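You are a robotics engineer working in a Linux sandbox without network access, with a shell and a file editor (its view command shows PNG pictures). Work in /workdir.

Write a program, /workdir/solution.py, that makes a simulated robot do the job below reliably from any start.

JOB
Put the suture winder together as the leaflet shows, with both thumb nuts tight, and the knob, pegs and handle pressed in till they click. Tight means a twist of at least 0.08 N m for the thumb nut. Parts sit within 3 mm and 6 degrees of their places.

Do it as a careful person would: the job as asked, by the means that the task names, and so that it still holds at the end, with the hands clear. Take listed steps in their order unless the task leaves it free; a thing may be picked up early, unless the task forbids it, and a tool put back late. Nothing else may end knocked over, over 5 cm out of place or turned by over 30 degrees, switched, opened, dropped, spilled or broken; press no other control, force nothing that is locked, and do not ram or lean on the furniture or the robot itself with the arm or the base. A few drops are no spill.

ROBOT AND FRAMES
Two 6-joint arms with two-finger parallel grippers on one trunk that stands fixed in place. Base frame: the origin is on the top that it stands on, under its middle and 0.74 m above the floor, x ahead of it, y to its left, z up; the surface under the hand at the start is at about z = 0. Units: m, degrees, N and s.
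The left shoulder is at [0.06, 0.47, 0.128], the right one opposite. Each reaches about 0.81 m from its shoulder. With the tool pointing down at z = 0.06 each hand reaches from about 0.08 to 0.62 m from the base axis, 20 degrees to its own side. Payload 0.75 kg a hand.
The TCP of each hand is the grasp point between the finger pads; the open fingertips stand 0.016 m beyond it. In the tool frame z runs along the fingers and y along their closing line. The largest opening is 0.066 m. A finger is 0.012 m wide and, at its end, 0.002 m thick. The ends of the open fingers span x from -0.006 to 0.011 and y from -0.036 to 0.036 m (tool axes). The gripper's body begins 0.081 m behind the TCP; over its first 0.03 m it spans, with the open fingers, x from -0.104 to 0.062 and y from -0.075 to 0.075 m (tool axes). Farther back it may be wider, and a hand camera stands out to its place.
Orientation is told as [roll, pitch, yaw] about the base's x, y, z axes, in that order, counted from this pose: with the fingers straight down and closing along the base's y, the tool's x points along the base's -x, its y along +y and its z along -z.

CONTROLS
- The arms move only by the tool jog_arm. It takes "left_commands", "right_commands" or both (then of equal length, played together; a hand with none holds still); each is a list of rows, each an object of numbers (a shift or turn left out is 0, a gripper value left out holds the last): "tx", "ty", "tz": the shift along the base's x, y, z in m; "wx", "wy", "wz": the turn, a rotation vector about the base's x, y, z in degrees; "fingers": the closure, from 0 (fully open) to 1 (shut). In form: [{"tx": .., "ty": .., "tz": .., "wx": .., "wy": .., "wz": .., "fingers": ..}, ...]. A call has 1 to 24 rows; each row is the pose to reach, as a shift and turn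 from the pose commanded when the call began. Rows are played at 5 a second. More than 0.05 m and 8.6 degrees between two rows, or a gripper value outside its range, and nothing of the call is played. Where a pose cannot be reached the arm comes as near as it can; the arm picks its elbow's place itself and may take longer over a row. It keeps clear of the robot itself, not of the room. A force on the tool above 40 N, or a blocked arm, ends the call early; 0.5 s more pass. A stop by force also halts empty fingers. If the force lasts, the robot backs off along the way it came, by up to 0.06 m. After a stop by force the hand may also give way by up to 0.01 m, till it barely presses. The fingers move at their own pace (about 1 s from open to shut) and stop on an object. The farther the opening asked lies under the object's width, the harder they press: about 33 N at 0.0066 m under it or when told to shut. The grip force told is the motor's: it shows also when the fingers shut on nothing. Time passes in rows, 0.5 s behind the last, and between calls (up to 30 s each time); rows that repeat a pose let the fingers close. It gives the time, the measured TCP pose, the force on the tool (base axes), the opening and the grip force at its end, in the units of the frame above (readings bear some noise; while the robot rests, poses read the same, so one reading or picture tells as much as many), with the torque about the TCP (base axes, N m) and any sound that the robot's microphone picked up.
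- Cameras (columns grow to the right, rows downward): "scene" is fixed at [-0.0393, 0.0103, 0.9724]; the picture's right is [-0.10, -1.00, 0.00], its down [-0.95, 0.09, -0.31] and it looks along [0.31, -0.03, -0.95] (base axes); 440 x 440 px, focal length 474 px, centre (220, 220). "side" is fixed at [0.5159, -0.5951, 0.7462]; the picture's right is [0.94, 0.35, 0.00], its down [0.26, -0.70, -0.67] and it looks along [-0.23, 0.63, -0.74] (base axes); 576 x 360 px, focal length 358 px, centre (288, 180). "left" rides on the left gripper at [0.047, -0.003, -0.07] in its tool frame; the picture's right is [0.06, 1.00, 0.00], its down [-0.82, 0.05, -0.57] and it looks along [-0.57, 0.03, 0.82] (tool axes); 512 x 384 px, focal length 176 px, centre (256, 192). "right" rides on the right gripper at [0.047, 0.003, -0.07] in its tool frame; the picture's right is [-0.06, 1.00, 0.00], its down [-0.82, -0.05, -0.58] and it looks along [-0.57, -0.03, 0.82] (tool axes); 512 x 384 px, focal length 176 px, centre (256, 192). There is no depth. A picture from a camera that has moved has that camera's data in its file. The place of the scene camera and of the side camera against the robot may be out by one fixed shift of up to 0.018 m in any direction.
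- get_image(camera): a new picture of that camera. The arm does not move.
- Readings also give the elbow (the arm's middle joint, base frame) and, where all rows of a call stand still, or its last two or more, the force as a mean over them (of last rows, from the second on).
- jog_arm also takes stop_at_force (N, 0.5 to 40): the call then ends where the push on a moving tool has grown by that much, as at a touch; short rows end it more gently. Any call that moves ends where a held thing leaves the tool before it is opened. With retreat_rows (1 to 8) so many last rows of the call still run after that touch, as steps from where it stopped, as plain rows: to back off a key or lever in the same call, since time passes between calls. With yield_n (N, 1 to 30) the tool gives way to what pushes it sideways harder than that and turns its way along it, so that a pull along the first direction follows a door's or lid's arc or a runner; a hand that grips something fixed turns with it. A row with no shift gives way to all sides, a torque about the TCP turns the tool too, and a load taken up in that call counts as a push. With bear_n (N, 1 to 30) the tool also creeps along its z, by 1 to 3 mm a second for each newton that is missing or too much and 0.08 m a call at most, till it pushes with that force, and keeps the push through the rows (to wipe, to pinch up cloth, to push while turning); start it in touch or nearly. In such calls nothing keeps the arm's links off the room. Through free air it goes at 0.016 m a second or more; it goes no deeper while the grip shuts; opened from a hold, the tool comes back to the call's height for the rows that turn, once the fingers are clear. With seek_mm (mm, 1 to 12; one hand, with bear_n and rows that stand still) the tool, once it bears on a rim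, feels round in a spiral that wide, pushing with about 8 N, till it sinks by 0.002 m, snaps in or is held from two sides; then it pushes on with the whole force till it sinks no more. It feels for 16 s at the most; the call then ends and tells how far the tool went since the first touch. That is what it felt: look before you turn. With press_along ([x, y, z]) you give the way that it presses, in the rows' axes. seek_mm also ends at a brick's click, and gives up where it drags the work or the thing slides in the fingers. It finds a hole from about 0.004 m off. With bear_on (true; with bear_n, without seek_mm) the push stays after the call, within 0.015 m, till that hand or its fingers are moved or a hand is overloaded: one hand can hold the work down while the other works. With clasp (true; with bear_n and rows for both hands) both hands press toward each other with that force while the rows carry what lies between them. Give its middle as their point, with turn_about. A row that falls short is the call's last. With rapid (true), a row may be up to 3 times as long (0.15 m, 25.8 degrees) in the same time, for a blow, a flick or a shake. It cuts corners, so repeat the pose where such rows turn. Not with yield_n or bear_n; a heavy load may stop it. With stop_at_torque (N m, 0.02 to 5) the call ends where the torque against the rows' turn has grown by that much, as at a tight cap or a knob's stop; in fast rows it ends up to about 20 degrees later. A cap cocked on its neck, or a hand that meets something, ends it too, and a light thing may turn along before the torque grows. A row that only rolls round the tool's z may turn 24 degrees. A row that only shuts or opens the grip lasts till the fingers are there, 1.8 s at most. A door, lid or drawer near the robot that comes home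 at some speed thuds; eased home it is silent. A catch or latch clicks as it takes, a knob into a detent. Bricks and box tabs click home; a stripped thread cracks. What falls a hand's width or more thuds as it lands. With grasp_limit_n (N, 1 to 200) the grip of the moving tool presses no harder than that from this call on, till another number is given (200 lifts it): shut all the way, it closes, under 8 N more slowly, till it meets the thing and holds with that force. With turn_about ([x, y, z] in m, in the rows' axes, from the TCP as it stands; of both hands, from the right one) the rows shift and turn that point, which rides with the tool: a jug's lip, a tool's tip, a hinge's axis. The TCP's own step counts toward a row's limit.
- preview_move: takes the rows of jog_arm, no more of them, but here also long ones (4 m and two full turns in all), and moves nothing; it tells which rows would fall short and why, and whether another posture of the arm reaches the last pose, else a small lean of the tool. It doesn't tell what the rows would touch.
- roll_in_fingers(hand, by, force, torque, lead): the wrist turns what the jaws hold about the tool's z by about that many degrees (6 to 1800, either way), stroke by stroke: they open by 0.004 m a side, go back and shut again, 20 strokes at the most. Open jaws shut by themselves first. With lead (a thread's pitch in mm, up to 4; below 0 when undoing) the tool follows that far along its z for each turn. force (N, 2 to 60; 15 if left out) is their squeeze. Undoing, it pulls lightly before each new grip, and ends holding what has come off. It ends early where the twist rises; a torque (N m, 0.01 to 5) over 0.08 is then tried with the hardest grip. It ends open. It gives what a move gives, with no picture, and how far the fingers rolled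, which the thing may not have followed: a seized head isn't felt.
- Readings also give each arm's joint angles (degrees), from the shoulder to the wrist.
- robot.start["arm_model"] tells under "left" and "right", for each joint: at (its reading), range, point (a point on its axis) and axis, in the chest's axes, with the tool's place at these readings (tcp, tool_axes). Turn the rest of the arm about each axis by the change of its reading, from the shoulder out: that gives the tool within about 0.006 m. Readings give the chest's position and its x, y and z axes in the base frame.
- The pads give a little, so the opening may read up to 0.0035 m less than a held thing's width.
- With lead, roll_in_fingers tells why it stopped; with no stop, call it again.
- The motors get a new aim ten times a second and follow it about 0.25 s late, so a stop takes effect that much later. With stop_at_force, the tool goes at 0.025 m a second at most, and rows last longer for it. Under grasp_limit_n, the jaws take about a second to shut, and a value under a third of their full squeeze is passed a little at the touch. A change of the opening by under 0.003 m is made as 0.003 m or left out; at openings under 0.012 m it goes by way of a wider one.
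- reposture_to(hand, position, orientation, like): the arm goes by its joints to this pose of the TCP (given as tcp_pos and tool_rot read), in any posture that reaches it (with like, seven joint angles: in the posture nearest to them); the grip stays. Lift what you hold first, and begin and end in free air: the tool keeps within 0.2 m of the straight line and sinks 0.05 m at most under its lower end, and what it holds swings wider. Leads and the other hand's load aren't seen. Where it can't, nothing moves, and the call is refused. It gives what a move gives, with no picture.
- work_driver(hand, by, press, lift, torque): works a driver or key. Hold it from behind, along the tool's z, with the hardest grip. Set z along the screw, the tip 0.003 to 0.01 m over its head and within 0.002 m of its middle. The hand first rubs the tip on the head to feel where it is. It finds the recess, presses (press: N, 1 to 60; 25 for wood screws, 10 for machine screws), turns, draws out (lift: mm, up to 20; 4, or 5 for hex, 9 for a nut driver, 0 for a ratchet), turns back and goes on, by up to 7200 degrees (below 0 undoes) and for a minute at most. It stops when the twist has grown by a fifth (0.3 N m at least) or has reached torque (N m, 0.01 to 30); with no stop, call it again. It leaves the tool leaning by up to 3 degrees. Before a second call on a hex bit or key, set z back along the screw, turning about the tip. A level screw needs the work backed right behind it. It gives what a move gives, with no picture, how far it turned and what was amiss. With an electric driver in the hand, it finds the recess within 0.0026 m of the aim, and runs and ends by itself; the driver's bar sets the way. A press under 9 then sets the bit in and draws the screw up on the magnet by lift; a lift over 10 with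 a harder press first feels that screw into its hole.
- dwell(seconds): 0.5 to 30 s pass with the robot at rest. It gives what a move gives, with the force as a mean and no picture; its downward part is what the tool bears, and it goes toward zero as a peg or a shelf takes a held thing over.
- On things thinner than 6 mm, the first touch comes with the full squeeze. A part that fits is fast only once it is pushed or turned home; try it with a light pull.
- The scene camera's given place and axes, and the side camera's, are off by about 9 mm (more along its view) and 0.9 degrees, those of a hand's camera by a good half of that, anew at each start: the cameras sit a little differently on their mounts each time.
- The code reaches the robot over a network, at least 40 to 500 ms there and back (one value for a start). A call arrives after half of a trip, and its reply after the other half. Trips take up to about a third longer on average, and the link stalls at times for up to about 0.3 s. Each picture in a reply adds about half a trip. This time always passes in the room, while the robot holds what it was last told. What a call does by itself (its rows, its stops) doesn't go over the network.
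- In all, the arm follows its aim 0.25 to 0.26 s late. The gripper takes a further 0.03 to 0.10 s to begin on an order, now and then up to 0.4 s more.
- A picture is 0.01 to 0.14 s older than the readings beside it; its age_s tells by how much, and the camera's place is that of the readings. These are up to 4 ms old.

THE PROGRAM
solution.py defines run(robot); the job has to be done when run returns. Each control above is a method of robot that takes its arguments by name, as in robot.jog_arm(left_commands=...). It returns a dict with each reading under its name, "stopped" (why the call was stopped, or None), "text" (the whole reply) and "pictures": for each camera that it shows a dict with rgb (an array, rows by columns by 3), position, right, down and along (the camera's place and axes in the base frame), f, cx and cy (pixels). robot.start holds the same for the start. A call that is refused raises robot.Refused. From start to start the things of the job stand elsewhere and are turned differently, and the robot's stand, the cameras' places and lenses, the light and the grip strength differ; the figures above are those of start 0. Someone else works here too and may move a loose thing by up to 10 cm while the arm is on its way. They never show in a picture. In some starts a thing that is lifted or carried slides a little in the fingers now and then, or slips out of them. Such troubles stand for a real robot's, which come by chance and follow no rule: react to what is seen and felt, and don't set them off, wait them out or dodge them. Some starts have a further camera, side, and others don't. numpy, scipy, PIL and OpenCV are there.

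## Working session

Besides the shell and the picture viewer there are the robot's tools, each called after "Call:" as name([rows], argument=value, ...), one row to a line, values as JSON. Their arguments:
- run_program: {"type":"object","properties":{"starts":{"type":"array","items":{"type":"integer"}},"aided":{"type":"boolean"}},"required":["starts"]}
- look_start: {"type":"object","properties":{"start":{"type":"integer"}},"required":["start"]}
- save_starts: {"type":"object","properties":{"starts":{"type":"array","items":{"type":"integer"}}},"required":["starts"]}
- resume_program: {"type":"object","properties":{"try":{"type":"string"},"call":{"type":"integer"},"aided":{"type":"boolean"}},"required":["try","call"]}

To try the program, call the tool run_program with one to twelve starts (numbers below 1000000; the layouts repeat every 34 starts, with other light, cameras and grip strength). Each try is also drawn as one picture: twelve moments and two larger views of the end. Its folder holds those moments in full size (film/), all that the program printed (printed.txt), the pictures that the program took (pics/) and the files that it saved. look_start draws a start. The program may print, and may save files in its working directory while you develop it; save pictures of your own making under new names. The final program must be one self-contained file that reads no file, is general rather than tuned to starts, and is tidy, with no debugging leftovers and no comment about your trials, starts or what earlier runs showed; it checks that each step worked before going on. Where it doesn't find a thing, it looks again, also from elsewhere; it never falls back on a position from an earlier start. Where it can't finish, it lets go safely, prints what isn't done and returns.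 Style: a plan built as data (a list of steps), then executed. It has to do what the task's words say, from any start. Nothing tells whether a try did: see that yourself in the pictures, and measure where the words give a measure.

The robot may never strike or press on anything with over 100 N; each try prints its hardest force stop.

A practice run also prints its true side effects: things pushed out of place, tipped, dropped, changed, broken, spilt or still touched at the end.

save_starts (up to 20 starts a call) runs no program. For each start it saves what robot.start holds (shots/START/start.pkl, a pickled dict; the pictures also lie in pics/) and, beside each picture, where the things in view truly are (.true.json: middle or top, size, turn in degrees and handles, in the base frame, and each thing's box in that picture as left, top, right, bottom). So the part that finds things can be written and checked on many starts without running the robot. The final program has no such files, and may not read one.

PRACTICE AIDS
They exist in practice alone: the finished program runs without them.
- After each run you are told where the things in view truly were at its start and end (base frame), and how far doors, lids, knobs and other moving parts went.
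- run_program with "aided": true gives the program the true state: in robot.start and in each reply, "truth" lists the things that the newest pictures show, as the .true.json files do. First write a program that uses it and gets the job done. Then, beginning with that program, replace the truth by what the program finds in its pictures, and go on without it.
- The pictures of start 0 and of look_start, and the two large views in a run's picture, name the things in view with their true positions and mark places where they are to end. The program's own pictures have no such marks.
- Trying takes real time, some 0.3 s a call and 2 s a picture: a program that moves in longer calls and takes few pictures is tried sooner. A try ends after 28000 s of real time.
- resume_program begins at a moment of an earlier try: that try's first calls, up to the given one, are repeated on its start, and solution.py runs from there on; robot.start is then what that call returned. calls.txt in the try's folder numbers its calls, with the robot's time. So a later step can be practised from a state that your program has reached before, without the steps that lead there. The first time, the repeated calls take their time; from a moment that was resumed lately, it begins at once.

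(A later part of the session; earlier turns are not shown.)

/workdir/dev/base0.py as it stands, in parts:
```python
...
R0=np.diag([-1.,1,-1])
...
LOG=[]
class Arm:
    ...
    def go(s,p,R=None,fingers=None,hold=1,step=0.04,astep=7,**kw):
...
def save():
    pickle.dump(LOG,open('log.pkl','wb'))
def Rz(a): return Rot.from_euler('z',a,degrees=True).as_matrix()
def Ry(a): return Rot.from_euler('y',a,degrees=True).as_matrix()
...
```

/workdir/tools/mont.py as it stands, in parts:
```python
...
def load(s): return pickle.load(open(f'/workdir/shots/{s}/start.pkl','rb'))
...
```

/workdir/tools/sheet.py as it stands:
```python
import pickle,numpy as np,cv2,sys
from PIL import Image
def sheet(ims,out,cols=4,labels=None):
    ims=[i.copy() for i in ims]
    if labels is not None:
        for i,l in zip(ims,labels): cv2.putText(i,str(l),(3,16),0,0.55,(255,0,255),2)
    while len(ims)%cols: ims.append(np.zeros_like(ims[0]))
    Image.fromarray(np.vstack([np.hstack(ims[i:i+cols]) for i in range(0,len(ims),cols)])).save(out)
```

```bash
cd /workdir; head -c 3000 runs/007_start24/printed.txt | cut -c1-1500; cat dev/base0.py > tmp/t.py; cat >> tmp/t.py <<'E'
np.set_printoptions(precision=2,suppress=True,linewidth=200)
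L=pickle.load(open('runs/007_start24/log.pkl','rb'))
for b in range(12):
    S=L[b*19:b*19+19];j=S[0][0]
    qc=np.array([o['qc'][j] for _,o in S]);q=np.array([o['right_joint angles'][j] for _,o in S])
    if b==0: print('  d',qc-qc[-1])
    print(j,q-qc[-1])
E
python3 tmp/t.py
```

```text
{'stopped': None, 'text': 'every row is in reach', 'every row is in reach': '', 'pictures': {}}
{'stopped': None, 'text': 'right hand would fall short: row 1 (row 1: the arm is stretched; short by 0.419 m and 0.0 degrees; no clear posture reaches the last pose from here)', 'right hand would fall short': 'row 1 (row 1: the arm is stretched; short by 0.419 m and 0.0 degrees; no clear posture reaches the last pose from here)', 'pictures': {}}
time: 2.1
left_tcp_pos: [0.301, 0.1882, 0.2714]
left_tool_rot: [0.5, 0.3, 0.0]
left_force: [1.1, -0.8, 1.6]
left_ft_torque: [0.05, 0.12, 0.0]
left_opening: 0.066
left_finger_force: 0.1
left_joint angles: [49.5, 3.3, 0.0, 77.8, -0.1, 99.6, 49.4]
left_elbow: [0.1099, 0.4119, 0.424]
right_tcp_pos: [0.3018, -0.1001, 0.1321]
right_tool_rot: [-0.8, 2.5, 39.4]
right_force: [7.5, 10.9, 0.9]
right_ft_torque: [-0.17, 0.1, -0.01]
right_opening: 0.066
right_finger_force: 0.1
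right_joint angles: [56.8, 19.6, 0.0, 81.7, 0.0, 81.3, 17.4]
right_elbow: [0.1459, -0.3389, 0.3912]
chest position: [-0.0002, -0.0, 0.1279]
chest axes: [[1.0, 0.0, 0.0], [0.0, 1.0, 0.0], [0.0, 0.0, 1.0]]
right cmd [ 0.2803 -0.0879  0.15  ] got [0.2816, -0.0883, 0.1323] [-0.6, 2.4, 42.9] F [2.2, 3.1, -3.8] op 0.066 None []
right cmd [ 0.2836 -0.0899  0.15  ] got [0.283, -0.089, 0.1323] [-0.6, 2.4, 42.7] F [4.1, 8.3, -0.6] op 0.066 None []
right cmd [ 0.2869 -0.0918  0.15  ] got [0.2857, -0.091, 0.1327] [-0.7, 2.4, 42.3] F [2.4, 4.0, -2.0] op 0.066 None []
right cmd [ 0.2902 -0.0938  0.15  ] got [0.2897, -0.0931, 0.1327] [-0.6, 2.3, 41.7] F [4.7, 9.1, 0.4] op 0.066 None []
right cmd [ 0.2935 -0.0959  0.15  ] got [0.2921, -0.0947, 0.1329] [-0.7, 2.3, 41.4] F [2.6, 6.5, -1.7] op 0.066 None []
right cmd [ 0.2968 -0.0979  0.15  ] got [0.295, -0.0967, 0.1332] [-0.8, 2.2, 40.7] F [4.7, 7.9, -0.8] op 0.066 None []
right cmd [ 0.3  -0.1   0.15] got [0.2993, -0.0994, 0.1333] [-0.6, 2.2, 40.1] F [5.3, 8.8, 0.7] op 0.066 None []
right cmd [ 0.3032 -0.1021  0.15  ] got [0.3023, -0.1012, 0.1331] [-0.7, 2.2, 39.7] F [1.6, 3.3, -2.5] op 0.066 None []
right cmd [ 0.3064 -0.1042  0.15  ] got [0.3052, -0.1034, 0.1335] [-0.7, 2.1, 39.3] F [4.5, 8.4, -0.7] op 0.066 None []
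right cmd [ 0.319  -0.1131  0.15  ] got [0.3188, -0.1129, 0.1334] [-0.7, 2.1, 37.2] F [4.3, 6.9, 0.0] op 0.066 None []
right cmd [ 0.3159 -0.1108  0.15  ] got [0.3171, -0.1117, 0.134] [-0.7, 2.1, 37.2] F [3.9, 4.7, 0.0] op 0.066 None []
right cmd [ 0.3128 -0.1086  0.15  ] got [0.3138, -0.1095, 0.1338] [-0.7, 2.1, 37.8] F [6.1, 9.4, 1.0] op 0.066 None []
right cmd [ 0.3096 -0.1064  0.15  ] got [0.3105, -0.1075, 0.1339] [-0.7, 2.1, 38.3] F [4.9, 6.3, 0.3] op 0.066 None []
right cmd [ 0.3064 -0.1042  0.15  ] got [0.3074, -0.1053, 0.1342] [-0.7, 2.1, 38.8] F [6.2, 6.5, 1.3] op 0.066 None []
right cmd [ 0.3032 -0.1021  0.15  ] got [0.3032, -0.1026, 0.1343] [-0.7, 2.0, 39.3] F [5.6, 8.6, -0.2] op 0.066 None []
right cmd [ 0.3  -0.1   0.15] got [0.3007, -0.1011, 0.1345] [-0.8, 2.0, 39.7] F [4.3, 6.4, -0.1] op 0.
  d [ 3.    2.5   2.    1.5   1.    0.5   0.   -0.5  -1.   -3.   -2.5  -2.   -1.5  -1.   -0.5   0.    0.25  0.5   0.  ]
0 [ 2.77  2.57  2.17  1.57  1.27  0.77  0.07 -0.33 -0.83 -2.93 -2.73 -2.13 -1.63 -1.13 -0.53 -0.03  0.17  0.27  0.17]
1 [ 3.35  3.35  3.35  3.35  3.25  2.85  2.45  1.95  1.75 -0.55 -0.65 -0.65 -0.65 -0.65 -0.05  0.35  0.35  0.85  0.95]
3 [ 2.8  2.7  2.2  1.9  1.1  1.   0.4 -0.  -0.5 -2.5 -2.6 -2.2 -2.  -1.2 -0.5 -0.   0.1  0.5  0.5]
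4 [ 2.8  2.6  1.9  1.9  1.2  0.6 -0.1 -0.1 -0.8 -2.6 -2.6 -2.3 -1.6 -1.1 -0.7 -0.3  0.1  0.4  0.4]
5 [ 3.05  2.95  2.55  1.75  1.25  0.65  0.25 -0.05 -0.65 -2.85 -2.45 -1.95 -1.55 -0.75 -0.25  0.25  0.25  0.45  0.25]
6 [ 2.87  2.67  2.47  1.67  1.27  0.97  0.17 -0.03 -0.83 -2.73 -2.73 -2.43 -1.33 -1.23 -0.93 -0.23 -0.23 -0.03 -0.03]
0 [ 2.68  2.58  2.08  1.68  1.28  0.68  0.08 -0.42 -0.92 -2.92 -2.72 -2.12 -1.82 -1.22 -0.72 -0.42  0.28  0.28 -0.12]
1 [ 2.8  2.8  2.8  2.8  2.4  2.1  1.6  1.3  0.5 -1.6 -1.7 -1.7 -1.4 -1.  -0.6  0.1  0.3  0.5  0.5]
3 [ 2.97  2.97  2.77  2.17  1.57  1.17  0.57  0.07 -0.43 -2.43 -2.43 -2.33 -1.73 -1.13 -0.73 -0.03  0.27  0.57  0.57]
4 [ 3.   2.7  2.4  1.7  1.   0.8  0.2 -0.5 -0.8 -2.9 -2.7 -1.9 -1.6 -0.8 -0.8 -0.1 -0.1  0.7  0.5]
5 [ 2.82  2.72  2.02  2.02  1.32  0.52  0.52 -0.18 -0.68 -2.48 -2.58 -2.08 -1.58 -1.18 -0.78 -0.08  0.02  0.12  0.12]
6 [ 2.58  2.58  2.08  1.58  1.38  0.18  0.18 -0.52 -0.52 -3.02 -2.62 -2.62 -1.92 -1.22 -1.12 -0.62 -0.02  0.38 -0.02]
```

```bash
cd /workdir
cat dev/base0.py > solution.py; cat >> solution.py <<'E'
def torpy(R): return [float(a) for a in Rot.from_matrix(R@R0.T).as_euler('xyz',degrees=True)]
def run(robot):
    L=Arm(robot,'left');R=Arm(robot,'right')
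    def rep(A,p,Q):
        o=robot.reposture_to(hand=A.n,position=p,orientation=torpy(Q));A.p=np.array(p);A.R=Q;A.last=o
    def pic(A,tag):
        A.go(A.p,hold=1);LOG.append(('move',A.last));A.pic(tag=tag)
    rep(L,[0.4,0.4,0.35],Ry(-60)@R0);rep(R,[0.4,-0.4,0.35],Ry(-60)@R0)
    for A in (L,R):
        for f in (0,.33,.66,.85,1,0):
            A.go(A.p,fingers=f,hold=7);pic(A,f)
    # the left hand looks at the right one
    rep(R,[0.3,-0.05,0.25],Rz(90)@R0)
    for yaw in (90,45,0,-45,-80):
        R.go(R.p,Rz(yaw)@R0)
        if yaw==90: rep(L,[0.3,0.04,0.29],Rz(-90)@Ry(-75)@R0)
        pic(L,('ext',yaw))
    R.go(R.p,Rz(0)@R0,fingers=1,hold=7);pic(L,('ext',0))
    R.go(R.p,Rz(90)@R0,fingers=1,hold=7);pic(L,('ext',90))
    L.go(L.p+[0,0.1,0.05]);pic(L,('far',90))
    R.go(R.p,Rz(0)@R0,fingers=0,hold=7);pic(L,('far',0))
    save()
E
```

```text
(no output)
```

Call:
run_program(starts=[24])

```text
start 24: the program ran to its end; ended at 104 s after 67 calls; force stops 0; side effects: none; picture: runs/008_start24/film.png
truly, at the start (base frame, m): winder base middle [0.322, 0.03, 0.04], turned -95.0 degrees; yellow line reel middle [0.404, 0.354, 0.055], turned -36.0 degrees; reel axle middle [0.31, 0.355, 0.022], turned -156.0 degrees; guide roller middle [0.187, 0.091, 0.01], turned 10.0 degrees; winding wheel middle [0.43, -0.292, 0.014], turned -98.0 degrees; crank wheel middle [0.09, -0.287, 0.014], turned -100.0 degrees; axle knob middle [0.33, 0.284, 0.022], turned -165.0 degrees; thumb nut middle [0.447, -0.019, 0.006], turned -122.0 degrees; thumb nut middle [0.124, 0.024, 0.006], turned 56.0 degrees; winding peg middle [0.283, -0.241, 0.038], turned -90.0 degrees; winding peg middle [0.282, -0.286, 0.038], turned -90.0 degrees;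 crank handle middle [0.251, -0.182, 0.008], turned 10.0 degrees; peg block middle [0.282, -0.286, 0.009], turned -90.0 degrees; leaflet middle [0.582, 0.035, 0.133], turned -90.0 degrees; spool rest middle [0.365, 0.344, 0.017], turned -75.0 degrees
truly, at the end (base frame, m): winder base middle [0.322, 0.03, 0.04], turned -95.0 degrees; yellow line reel middle [0.404, 0.354, 0.055], turned -36.0 degrees; reel axle middle [0.31, 0.355, 0.022], turned -156.0 degrees; guide roller middle [0.187, 0.091, 0.01], turned 10.0 degrees; winding wheel middle [0.43, -0.292, 0.014], turned -98.0 degrees; crank wheel middle [0.09, -0.287, 0.014], turned -100.0 degrees; axle knob middle [0.33, 0.284, 0.022], turned -165.0 degrees; thumb nut middle [0.447, -0.019, 0.006], turned -122.0 degrees; thumb nut middle [0.124, 0.024, 0.006], turned 56.0 degrees; winding peg middle [0.283, -0.241, 0.038], turned -90.0 degrees; winding peg middle [0.282, -0.286, 0.038], turned -90.0 degrees; crank handle middle [0.251, -0.182, 0.008], turned 10.0 degrees; leaflet middle [0.582, 0.035, 0.133], turned -90.0 degrees; peg block middle [0.282, -0.286, 0.009], turned -90.0 degrees; spool rest middle [0.365, 0.344, 0.017], turned -75.0 degrees
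None []
right cmd [ 0.4  -0.4   0.35] got [0.4014, -0.3992, 0.3432] [-0.4, -59.0, 0.3] F [-0.3, 1.2, -1.2] op 0.0 None []
right cmd [ 0.4  -0.4   0.35] got [0.4014, -0.3992, 0.3433] [-0.4, -59.0, 0.3] F [0.5, 0.6, -1.5] op 0.0 None []
right cmd [ 0.4  -0.4   0.35] got [0.4014, -0.3993, 0.3436] [-0.5, -59.1, 0.4] F [1.0, -0.1, 0.5] op 0.066 None []
right cmd [ 0.4  -0.4   0.35] got [0.4014, -0.3993, 0.3436] [-0.5, -59.0, 0.3] F [1.0, 0.9, 1.1] op 0.066 None []
right cmd [ 0.3  -0.05  0.25] got [0.3015, -0.0508, 0.2444] [0.3, 0.7, 89.7] F [-8.6, -14.0, -8.3] op 0.066 None []
left cmd [0.3  0.04 0.29] got [0.3008, 0.0425, 0.284] [-1.3, -74.3, -88.2] F [-5.8, 5.4, -1.6] op 0.066 None []
right cmd [ 0.3  -0.05  0.25] got [0.3015, -0.0494, 0.2435] [-0.2, 0.6, 45.1] F [-0.9, -1.6, 0.0] op 0.066 None []
left cmd [0.3  0.04 0.29] got [0.3008, 0.0417, 0.2843] [-1.2, -74.3, -88.4] F [-4.1, 4.4, -1.6] op 0.066 None []
right cmd [ 0.3  -0.05  0.25] got [0.3004, -0.0493, 0.2426] [-0.8, 0.4, 0.2] F [-4.4, -6.9, -3.3] op 0.066 None []
left cmd [0.3  0.04 0.29] got [0.3007, 0.0414, 0.2844] [-1.1, -74.3, -88.5] F [-3.6, 3.1, -0.1] op 0.066 None []
right cmd [ 0.3  -0.05  0.25] got [0.3005, -0.049, 0.241] [-1.0, -0.3, -44.9] F [0.8, -0.8, 1.0] op 0.066 None []
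left cmd [0.3  0.04 0.29] got [0.3007, 0.0411, 0.2845] [-1.1, -74.3, -88.6] F [-2.8, 3.5, 0.7] op 0.066 None []
right cmd [ 0.3  -0.05  0.25] got [0.3006, -0.0489, 0.2423] [-0.6, -0.7, -80.0] F [1.4, 0.9, 1.8] op 0.066 None []
left cmd [0.3  0.04 0.29] got [0.3007, 0.0409, 0.2843] [-1.2, -74.3, -88.5] F [-1.3, 2.1, 0.3] op 0.066 None []
right cmd [ 0.3  -0.05  0.25] got [0.3007, -0.0489, 0.241] [-1.0, 0.4, -0.4] F [4.0, 6.6, 4.9] op 0.0 None []
left cmd [0.3  0.04 0.29] got [0.3006, 0.0407, 0.2838] [-1.3, -74.3, -88.5] F [-1.3, 2.2, -0.2] op 0.066 None []
right cmd [ 0.3  -0.05  0.25] got [0.3001, -0.0497, 0.242] [0.6, 1.2, 89.7] F [-6.3, -11.0, -6.9] op 0.0 None []
left cmd [0.3  0.04 0.29] got [0.3006, 0.0405, 0.2834] [-1.4, -74.2, -88.4] F [-0.9, 1.4, -0.3] op 0.066 None []
left cmd [0.3  0.14 0.34] got [0.3055, 0.1372, 0.329] [-4.6, -73.9, -85.4] F [8.7, -5.4, 1.3] op 0.066 None []
left cmd [0.3  0.14 0.34] got [0.3054, 0.1374, 0.3288] [-4.6, -73.8, -85.4] F [7.8, -5.7, 1.4] op 0.066 None []
right cmd [ 0.3  -0.05  0.25] got [0.3006, -0.0488, 0.2426] [-0.9, 0.5, 0.3] F [-1.1, -1.9, -0.8] op 0.0655 None []
left cmd [0.3  0.14 0.34] got [0.3046, 0.138, 0.3286] [-4.6, -73.8, -85.4] F [5.6, -4.8, 0.0] op 0.066 None []
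```

```bash
cd /workdir; python3 - <<'E'
import sys; sys.path.insert(0,'tools')
from sheet import *
L=pickle.load(open('runs/008_start24/log.pkl','rb'))
P=[(t,list(o['pictures'].values())[0]) for t,o in L if t!='move']
M=[o for t,o in L if t=='move']
print([(m['left_opening'],m['right_opening']) for m in M[:12]])
g=lambda im:(255*(im/255.)**0.55).astype(np.uint8)
I=[0,1,2,4,6,10]+list(range(12,21))
sheet([g(P[i][1]['rgb']) for i in I],'tmp/a.png',4,I)
E
```

```text
[(0.066, 0.066), (0.0439, 0.066), (0.0221, 0.066), (0.0099, 0.066), (0.0, 0.066), (0.066, 0.066), (0.066, 0.066), (0.066, 0.0439), (0.066, 0.0221), (0.066, 0.0099), (0.066, 0.0), (0.066, 0.066)]
```

View /workdir/tmp/a.png

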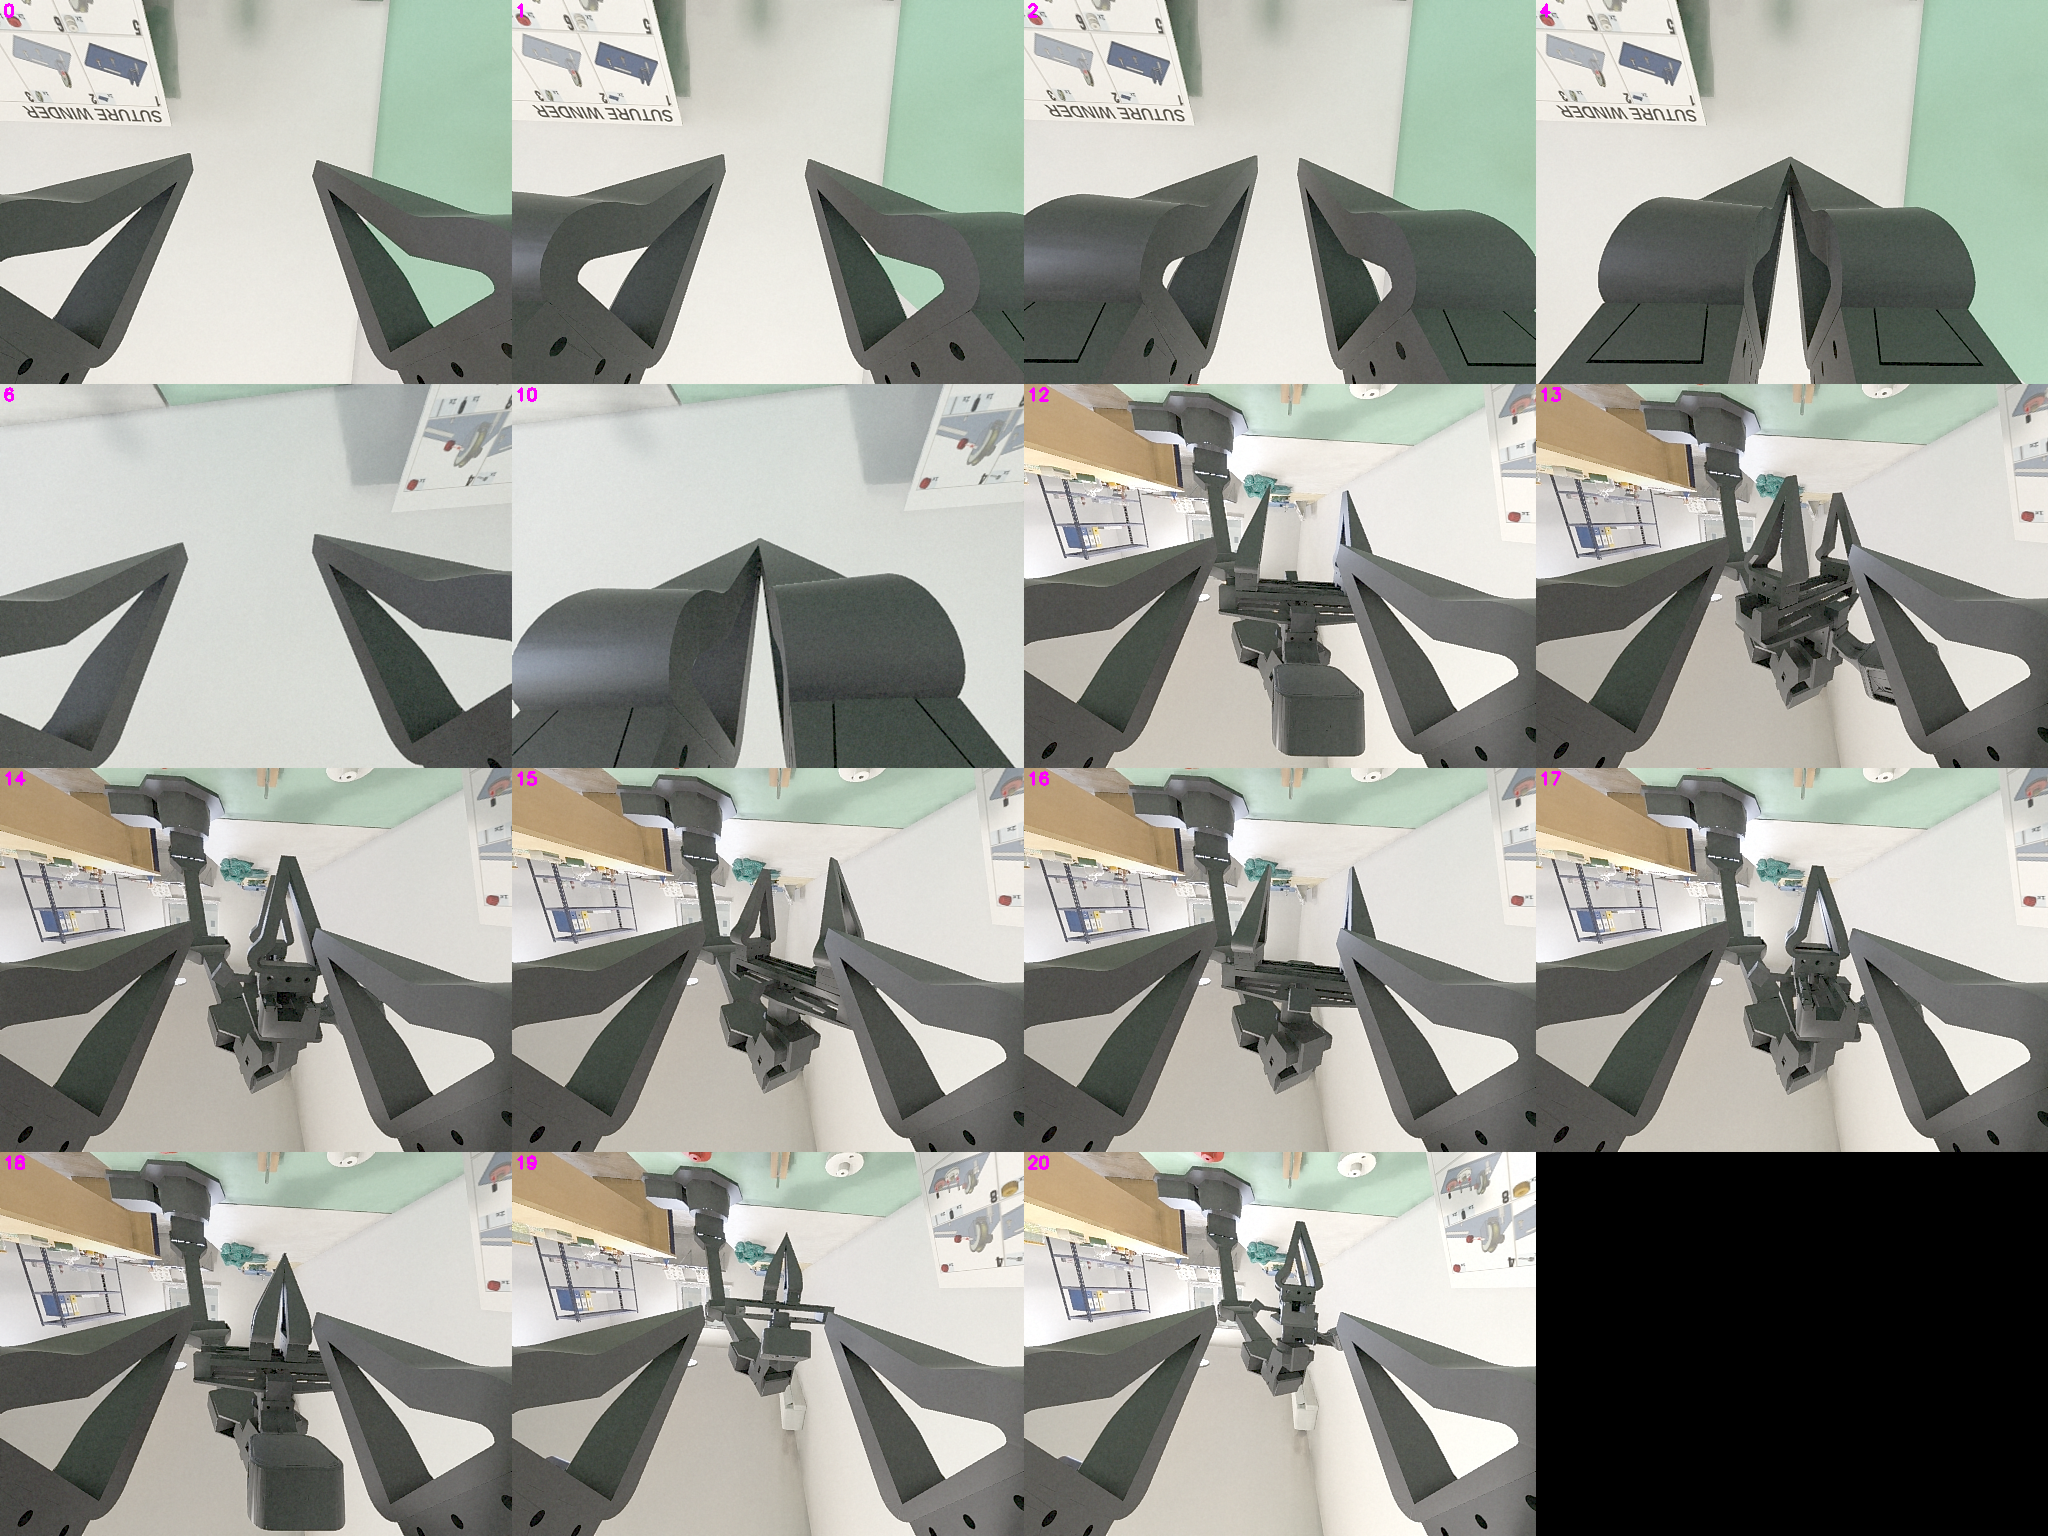

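```bash
cd /workdir; mkdir -p src; cat > src/a_geom.py <<'E'
"""Assembles the suture winder with two soft arms, guided by the hand cameras."""
import itertools
from dataclasses import dataclass

import cv2
import numpy as np
from scipy.optimize import least_squares
from scipy.spatial import ConvexHull
from scipy.spatial.transform import Rotation

MM = 1e-3
DEG = np.pi / 180
EX, EY, EZ = np.eye(3)


# ---------------------------------------------------------------- rigid motions

def turn(vector):
    """Rotation matrix of a rotation vector (radians)."""
    return cv2.Rodrigues(np.asarray(vector, float).reshape(3, 1))[0]


def turn_vector(rotation):
    return Rotation.from_matrix(rotation).as_rotvec()


def rx(angle):
    c, s = np.cos(angle), np.sin(angle)
    return np.array([[1, 0, 0], [0, c, -s], [0, s, c]])


def ry(angle):
    c, s = np.cos(angle), np.sin(angle)
    return np.array([[c, 0, s], [0, 1, 0], [-s, 0, c]])


def rz(angle):
    c, s = np.cos(angle), np.sin(angle)
    return np.array([[c, -s, 0], [s, c, 0], [0, 0, 1]])


def pose(position=(0, 0, 0), rotation=None):
    out = np.eye(4)
    out[:3, 3] = position
    if rotation is not None:
        out[:3, :3] = rotation
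    return out


def inverse(frame):
    return pose(-frame[:3, :3].T @ frame[:3, 3], frame[:3, :3].T)


def carry(frame, points):
    return np.asarray(points) @ frame[:3, :3].T + frame[:3, 3]


def nudge(six):
    """Pose of a small shift and turn."""
    return pose(six[:3], turn(six[3:]))


def shifted(frame, shift):
    return pose(frame[:3, 3] + shift, frame[:3, :3])


def norm(vector):
    return float(np.linalg.norm(vector))


def unit(vector):
    return np.asarray(vector, float) / max(norm(vector), 1e-12)


def wrap(angle):
    return (angle + np.pi) % (2 * np.pi) - np.pi


def heading(vector):
    return float(np.arctan2(vector[1], vector[0]))


def angle_between(a, b):
    return float(np.arctan2(norm(np.cross(a, b)), np.dot(a, b)))


def align(a, b):
    """The least rotation that takes direction a to direction b."""
    axis = np.cross(a, b)
    if norm(axis) < 1e-9:
        axis = np.cross(a, EX if abs(a[0]) < 0.9 * norm(a) else EY)
    return turn(unit(axis) * angle_between(a, b))


E
cat > src/b_shape.py <<'E'
# ---------------------------------------------------------------- solids and their outlines

LINE, CIRCLE, FLANK = range(3)


def hull(paint, points):
    """Convex solid through points (mm)."""
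    return [("hull", paint, np.array(points, float) * MM)]


def box(paint, xs, ys, zs, bevel=0.0):
    corners = []
    for signs in itertools.product((0, 1), repeat=3):
        corner = np.array([span[s] for span, s in zip((xs, ys, zs), signs)], float)
        inward = bevel * (1 - 2 * np.array(signs))
        corners += [corner + inward * (1 - axis) for axis in np.eye(3)] if bevel else [corner]
    return hull(paint, corners)


def lathe(paint, profile, at=(0, 0, 0), axis=EZ):
    """Stack of cones through a profile of (radius, height) in mm."""
    at, axis = np.array(at, float), np.array(axis, float)
    return [("cone", paint, ((at + h0 * axis) * MM, axis, (h1 - h0) * MM, r0 * MM, r1 * MM))
            for (r0, h0), (r1, h1) in zip(profile, profile[1:]) if h1 > h0]


def disc(paint, radius, at, axis=EZ):
    """A round patch on a face, such as the mouth of a hole."""
    return lathe(paint, [(radius, 0), (radius, 0.03)], at, axis)


class Shape:
    """A union of convex solids that can be hit by rays and can list the edges a camera may see."""

    def __init__(self, solids):
        planes, starts, hull_paints, cones, cone_paints, edges, extent = [], [], [], [], [], [], []
        for kind, paint, data in solids:
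            paint = PAINT[paint]
            if kind == "hull":
                mesh = ConvexHull(data)
                starts.append(len(planes))
                planes += list(np.unique(mesh.equations.round(7), axis=0))
                hull_paints.append(paint)
                extent += list(data)
                edges += [(LINE, paint, 0, 0, *data[a], *data[b], *EX, *EY) for a, b in self.creases(mesh)]
                continue
            foot, axis, length, r0, r1 = data
            head = foot + axis * length
            across = unit(np.cross(axis, EY if abs(axis[1]) < 0.9 else EX))
            frame = (*across, *np.cross(axis, across))
            cones.append((*foot, *axis, length, r0, (r1 - r0) / length))
            cone_paints.append(paint)
            extent += [end + s * r * np.sqrt(1 - axis.clip(-1, 1) ** 2) for end, r in ((foot, r0), (head, r1))
                       for s in (-1, 1)]
            edges.append((CIRCLE, paint, r1, r1, *head, *head, *frame))
            if length > 0.2 * MM:
                edges.append((CIRCLE, paint, r0, r0, *foot, *foot, *frame))
                edges += [(FLANK + side, paint, r0, r1, *foot, *head, *frame) for side in (0, 1)]
        self.planes, self.starts = np.array(planes, np.float32), starts
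        self.cones = np.array(cones)
        self.paints = np.array(hull_paints + cone_paints)
        edges = np.array(edges)
        self.edges = edges[np.sort(np.unique(edges.round(7), axis=0, return_index=True)[1])]
        self.low, self.high = np.min(extent, 0), np.max(extent, 0)
        self.middle, self.radius = (self.low + self.high) / 2, norm(self.high - self.low) / 2

    @staticmethod
    def creases(mesh):
        found = set()
        for face, corners in enumerate(mesh.simplices):
            for k, other in enumerate(mesh.neighbors[face]):
                if mesh.equations[face, :3] @ mesh.equations[other, :3] < 0.998:
                    found.add(tuple(sorted(np.delete(corners, k))))
        return sorted(found)

    def hit(self, origin, rays):
        """Depth and paint where each ray from origin first meets the shape (depth inf for a miss)."""
        depths = []
        with np.errstate(all="ignore"):
            if self.starts:
                slope = rays.astype(np.float32) @ self.planes[:, :3].T
                cross = -(self.planes[:, :3] @ origin.astype(np.float32) + self.planes[:, 3]) / slope
                enter = np.maximum.reduceat(np.where(slope < 0, cross, 0), self.starts, axis=1)
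                leave = np.minimum.reduceat(np.where(slope >= 0, cross, np.inf), self.starts, axis=1)
                depths.append(np.where((enter < leave) & (enter > 0), enter, np.inf))
            if len(self.cones):
                start, axis = origin - self.cones[:, :3], self.cones[:, 3:6]
                length, r0, taper = self.cones[:, 6:].T
                height, climb = (start * axis).sum(1), rays @ axis.T
                radius, growth = r0 + taper * height, taper * climb
                a = (rays ** 2).sum(1)[:, None] - climb ** 2 - growth ** 2
                b = rays @ start.T - height * climb - radius * growth
                c = (start ** 2).sum(1) - height ** 2 - radius ** 2
                root = np.sqrt(b * b - a * c)
                first, second = (-b - root) / a, (-b + root) / a
                low, high = -height / climb, (length - height) / climb
                enter = np.maximum(np.minimum(low, high), np.where((a > 0) | (growth > 0), first, -np.inf))
                leave = np.minimum(np.maximum(low, high), np.where((a > 0) | (growth < 0), second, np.inf))
                depths.append(np.where((enter < leave) & (enter > 0), enter, np.inf))
        depths = np.hstack(depths)
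        nearest = depths.argmin(1)
        return depths[np.arange(len(rays)), nearest], self.paints[nearest]

    def sample(self, eye, step):
        """Edge number, angle and run of points about `step` radians apart as seen from eye."""
        kind, r0, r1 = self.edges[:, 0], self.edges[:, 2], self.edges[:, 3]
        foot, head, across, beside = np.split(self.edges[:, 4:], 4, axis=1)
        run, to_eye = head - foot, eye - foot
        length = np.linalg.norm(run, axis=1) + 1e-12
        along = (to_eye * run).sum(1) / length
        distance = np.linalg.norm(to_eye - run * (along / length).clip(0, 1)[:, None], axis=1)
        u, v = (to_eye * across).sum(1), (to_eye * beside).sum(1)
        grazing = (r0 + (r1 - r0) / length * along) / (np.hypot(u, v) + 1e-12)
        flank = np.arctan2(v, u) + np.where(kind == FLANK, 1, -1) * np.arccos(grazing.clip(-1, 1))
        count = np.where(kind == CIRCLE, np.maximum(12, 2 * np.pi * r0 / (step * distance)),
                         np.minimum(length / (step * distance) + 0.5, 70)).astype(int)
        count[(kind >= FLANK) & (abs(grazing) >= 1)] = 0
        edge = np.repeat(np.arange(len(count)), count)
        share = (np.arange(len(edge)) - np.repeat(np.cumsum(count) - count, count) + 0.5) / count[edge]
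        return edge, np.where(kind[edge] == CIRCLE, 2 * np.pi * share, flank[edge]), share

    def points(self, edge, angle, share):
        """Places and tangents of sampled edge points."""
        rows = self.edges[edge]
        r0, r1 = rows[:, 2:3], rows[:, 3:4]
        foot, head, across, beside = np.split(rows[:, 4:], 4, axis=1)
        cos, sin, share = np.cos(angle)[:, None], np.sin(angle)[:, None], share[:, None]
        radial = cos * across + sin * beside
        tangent = np.where(rows[:, :1] == CIRCLE, cos * beside - sin * across, head - foot + (r1 - r0) * radial)
        return foot + share * (head - foot) + (r0 + share * (r1 - r0)) * radial, tangent


E
cat > src/c_vision.py <<'E'
# ---------------------------------------------------------------- pictures and edges in them

def hue(rgb):
    """Log brightness and two log colour ratios: the ratios hardly change in a shadow."""
    logs = np.log(np.maximum(rgb, 0) + 10.0)
    return np.stack([logs.mean(-1), logs[..., 0] - logs[..., 1], logs[..., 2] - logs[..., 1]], -1)


def misfit(hues, paint):
    """Squared distance, in spreads, of hues from what a paint looks like."""
    off = hues - PAINT_MEAN[paint]
    return np.einsum("...i,...ij,...j->...", off, PAINT_WEIGHT[paint], off)


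class Picture:
    def __init__(self, data):
        self.rgb = np.asarray(data["rgb"], np.float32)
        self.f, self.centre = float(data["f"]), np.array([data["cx"], data["cy"]]) - 0.5
        self.size = np.array(self.rgb.shape[1::-1])
        axes = np.array([data["right"], data["down"], data["along"]]).T
        self.told = pose(data["position"], Rotation.from_matrix(axes).as_matrix())
        self.smooth = cv2.GaussianBlur(self.rgb, (0, 0), 0.6)

    def project(self, points):
        return points[..., :2] / np.maximum(points[..., 2:], 1e-3) * self.f + self.centre

    def rays(self, pixels):
        flat = (np.asarray(pixels, float) - self.centre) / self.f
        return np.concatenate([flat, np.ones_like(flat[..., :1])], -1)

    def inside(self, pixels, margin):
        return ((pixels > margin) & (pixels < self.size - 1 - margin)).all(-1)

    def colours(self, pixels):
        pixels = pixels.astype(np.float32)
        return cv2.remap(self.smooth, pixels[..., 0], pixels[..., 1], cv2.INTER_CUBIC,
                         borderMode=cv2.BORDER_REPLICATE)


def cast(bodies, rays):
    """Depth and paint seen along rays; bodies are (shape, pose in the camera's frame)."""
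    depth, paint = np.full(len(rays), np.inf), np.full(len(rays), PAINT["any"])
    lengths = np.linalg.norm(rays, axis=1)
    for shape, frame in bodies:
        middle = carry(frame, shape.middle)
        near = np.flatnonzero((np.linalg.norm(np.cross(rays, middle), axis=1) < shape.radius * lengths))
        if len(near):
            found, colour = shape.hit(inverse(frame)[:3, 3], rays[near] @ frame[:3, :3])
            first = found < depth[near]
            depth[near[first]], paint[near[first]] = found[first], colour[first]
    return depth, paint


class Outline:
    """Points on a body's visible edges between two paints, with the picture's edges found near each."""

    CLEAR = 1.8

    def __init__(self, picture, shape, frame, bodies, reach, spacing=3.0):
        self.picture = picture
        self.key = shape.sample(inverse(frame)[:3, 3], spacing / picture.f)
        self.points, tangents = shape.points(*self.key)
        seen = carry(frame, self.points)
        self.pixels = picture.project(seen)
        tangents = tangents / np.linalg.norm(tangents, axis=1, keepdims=True)
        run = picture.project(seen + 1e-4 * tangents @ frame[:3, :3].T) - self.pixels
        self.normals = run[:, ::-1] * [1, -1] / (np.linalg.norm(run, axis=1, keepdims=True) + 1e-12)
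        self.sides = np.zeros((len(seen), 2), int)
        self.keep((seen[:, 2] > 0.015) & picture.inside(self.pixels, 4))
        for offset in (0.15, self.CLEAR):
            probes = self.pixels[:, None] + np.array([-offset, offset])[:, None] * self.normals[:, None]
            depth, paint = (a.reshape(-1, 2) for a in cast(bodies, picture.rays(probes).reshape(-1, 3)))
            if offset < 1:
                own = shape.edges[self.key[0], 1:2] == paint
                gap = depth - carry(frame, self.points)[:, 2:]
                self.sides = paint
                self.keep((paint[:, 0] != paint[:, 1]) & (own & (abs(gap) < 3 * MM)).any(1) & (gap > -3 * MM).all(1)
                          & (paint != PAINT["mask"]).all(1))
            else:
                self.keep((paint == self.sides).all(1))
        self.found = self.search(reach) if len(self.points) else np.zeros((0, 3))

    def keep(self, chosen):
        self.key = tuple(part[chosen] for part in self.key)
        self.points, self.pixels = self.points[chosen], self.pixels[chosen]
        self.normals, self.sides = self.normals[chosen], self.sides[chosen]

    def search(self, reach):
        """Offsets along each normal of up to three edges with the right colours on both sides."""
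        steps = np.arange(-np.ceil(reach) - 3, np.ceil(reach) + 3.1, 0.5)
        line = self.pixels[:, None] + steps[:, None] * self.normals[:, None]
        beside = 0.8 * self.normals[:, None, ::-1] * [1, -1]
        profile = sum(self.picture.colours(line + k * beside) for k in (-1, 0, 1)) / 3
        before, after = profile[:, :-8], profile[:, 8:]
        jump = np.linalg.norm(after - before, axis=2)
        slope = np.linalg.norm(profile[:, 5:-3] - profile[:, 3:-5], axis=2)
        first, second = self.sides[:, :1], self.sides[:, 1:]
        a, b = hue(before), hue(after)
        fit = np.maximum(misfit(a, first), misfit(b, second))
        swapped = misfit(a, second) + misfit(b, first) - misfit(a, first) - misfit(b, second)
        good = (fit < 22) & (swapped > 2) & (jump > 0.1 * np.linalg.norm(before + after + 60, axis=2) / 2)
        left, middle, right = slope[:, :-2], slope[:, 1:-1], slope[:, 2:]
        score = np.where((middle > left) & (middle >= right) & good[:, 1:-1] & (middle > 0.2 * jump[:, 1:-1]),
                         middle * np.minimum(swapped[:, 1:-1], 30), 0)
        place = steps[5:-5] + 0.25 * (left - right) / np.minimum(left - 2 * middle + right, -1e-6)
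        best = np.argsort(-score, axis=1)[:, :3]
        score, place = np.take_along_axis(score, best, 1), np.take_along_axis(place, best, 1)
        return np.where(score > 0.3 * score[:, :1] + 1e-9, place, 1e3)

    def offsets(self, frame):
        """How far along its normal each point lies, with the body at frame, from where it was sampled."""
        return ((self.picture.project(carry(frame, self.points)) - self.pixels) * self.normals).sum(1)

    def errors(self, offsets):
        gaps = offsets[:, None] - self.found
        return np.take_along_axis(gaps, abs(gaps).argmin(1)[:, None], 1)[:, 0]


E
cat > src/a2_paint.py <<'E'
# ---------------------------------------------------------------- paints

# Mean and spread of (log brightness, log red/green, log blue/green) in the hand cameras.
PAINTS = {
    "any": ((4.9, -0.1, -0.1), (0.5, 0.5, 0.5)),
    "mask": ((3.7, 0.0, 0.0), (0.4, 0.1, 0.1)),
    "finger": ((3.7, 0.0, 0.0), (0.3, 0.1, 0.1)),
    "table": ((4.95, -0.22, -0.2), (0.35, 0.06, 0.06)),
    "blue": ((4.35, -0.17, 0.38), (0.4, 0.1, 0.14)),
    "white": ((5.2, 0.0, -0.04), (0.35, 0.05, 0.06)),
    "red": ((4.2, 1.05, -0.05), (0.4, 0.25, 0.12)),
    "brass": ((4.3, 0.25, -1.0), (0.4, 0.12, 0.3)),
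    "yellow": ((4.5, 0.0, -1.2), (0.4, 0.1, 0.4)),
    "wood": ((4.7, 0.3, -0.45), (0.4, 0.1, 0.13)),
    "black": ((3.8, 0.0, 0.02), (0.35, 0.1, 0.1)),
    "hole": ((3.7, 0.1, -0.05), (0.5, 0.25, 0.2)),
    "steel": ((4.8, -0.05, -0.03), (0.5, 0.12, 0.15)),
    "print": ((4.9, -0.05, -0.08), (0.4, 0.12, 0.1)),
}
PAINT = {name: number for number, name in enumerate(PAINTS)}
PAINT_MEAN = np.array([mean for mean, _ in PAINTS.values()])
PAINT_WEIGHT = np.array([np.diag(1 / np.square(spread)) for _, spread in PAINTS.values()])


E
cat > dev/geo.py <<'E'
# offline geometry fitting
import pickle,sys,time
sys.path.insert(0,'/workdir/tools')
from sheet import *
for f in ('a_geom','a2_paint','b_shape','c_vision'): exec(open(f'/workdir/src/{f}.py').read())
np.set_printoptions(precision=2,suppress=True,linewidth=200)
R0=np.diag([-1.,1,-1])
def tool(o,n): return pose(o[n+'_tcp_pos'],Rotation.from_euler('xyz',o[n+'_tool_rot'],degrees=True).as_matrix()@R0)
def load(run):
    L=pickle.load(open(f'/workdir/runs/{run}/log.pkl','rb'));out=[]
    for (t,m),(tag,o) in zip(L[::2],L[1::2]):
        n,d=list(o['pictures'].items())[0];p=Picture(d);p.hand=n;p.tag=tag;p.m=m;p.tool=tool(m,n);p.opening=m[n+'_opening'];p.truth=o.get('truth');p.q=np.radians(m[n+'_joint angles']);out.append(p)
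    return out
def draw(p,outs,z=3,crop=None,frames=None):
    im=cv2.resize(p.rgb.astype(np.uint8),None,fx=z,fy=z,interpolation=cv2.INTER_CUBIC)
    for k,o in enumerate(outs):
        off=np.zeros(len(o.points)) if frames is None else o.offsets(frames[k])
        e=o.errors(off) if len(off) else []
        for u,n,ee,of in zip(o.pixels,o.normals,e,off):
            u=u+n*of
            c=(0,255,0) if abs(ee)<0.7 else (255,160,0) if abs(ee)<100 else (255,0,255)
            P=lambda u:tuple((((u+.5)*z-.5)*16).astype(int))
            if .7<abs(ee)<100: cv2.line(im,P(u),P(u-n*ee),c,1,cv2.LINE_AA,4)
            cv2.circle(im,P(u),16,c,-1,cv2.LINE_AA,4)
    if crop: im=im[crop[1]*z:crop[3]*z,crop[0]*z:crop[2]*z]
    return im
E
cat > tmp/t.py <<'E'
exec(open('dev/geo.py').read())
P=load('008_start24')
for i in (0,6): print((inverse(P[i].tool)@P[i].told).round(4))
g=lambda im:(255*(im/255.)**0.55).astype(np.uint8)
def zz(p,x0,y0,x1,y1,z):
    im=cv2.resize(g(p.rgb[y0:y1,x0:x1]),None,fx=z,fy=z,interpolation=cv2.INTER_CUBIC)
    for x in range(x0,x1):
        if x%20==0: cv2.putText(im,str(x),(int((x-x0+.5)*z),12),0,.4,(255,0,0));cv2.line(im,(int((x-x0+.5)*z),0),(int((x-x0+.5)*z),20),(255,0,0))
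    for y in range(y0,y1):
        if y%20==0: cv2.putText(im,str(y),(2,int((y-y0+.5)*z)),0,.4,(255,0,0));cv2.line(im,(0,int((y-y0+.5)*z)),(20,int((y-y0+.5)*z)),(255,0,0))
    return im
sheet([zz(P[0],140,140,260,220,8),zz(P[2],200,140,320,220,8),zz(P[14],230,80,350,160,8),zz(P[18],220,90,340,170,8)],'tmp/a.png',2)
E
python3 tmp/t.py
```

```text
[[ 0.06 -0.82 -0.57  0.05]
 [ 1.    0.05  0.03 -0.  ]
 [ 0.   -0.57  0.82 -0.07]
 [ 0.    0.    0.    1.  ]]
[[-0.06 -0.82 -0.57  0.05]
 [ 1.   -0.05 -0.03  0.  ]
 [-0.   -0.57  0.82 -0.07]
 [ 0.    0.    0.    1.  ]]
```

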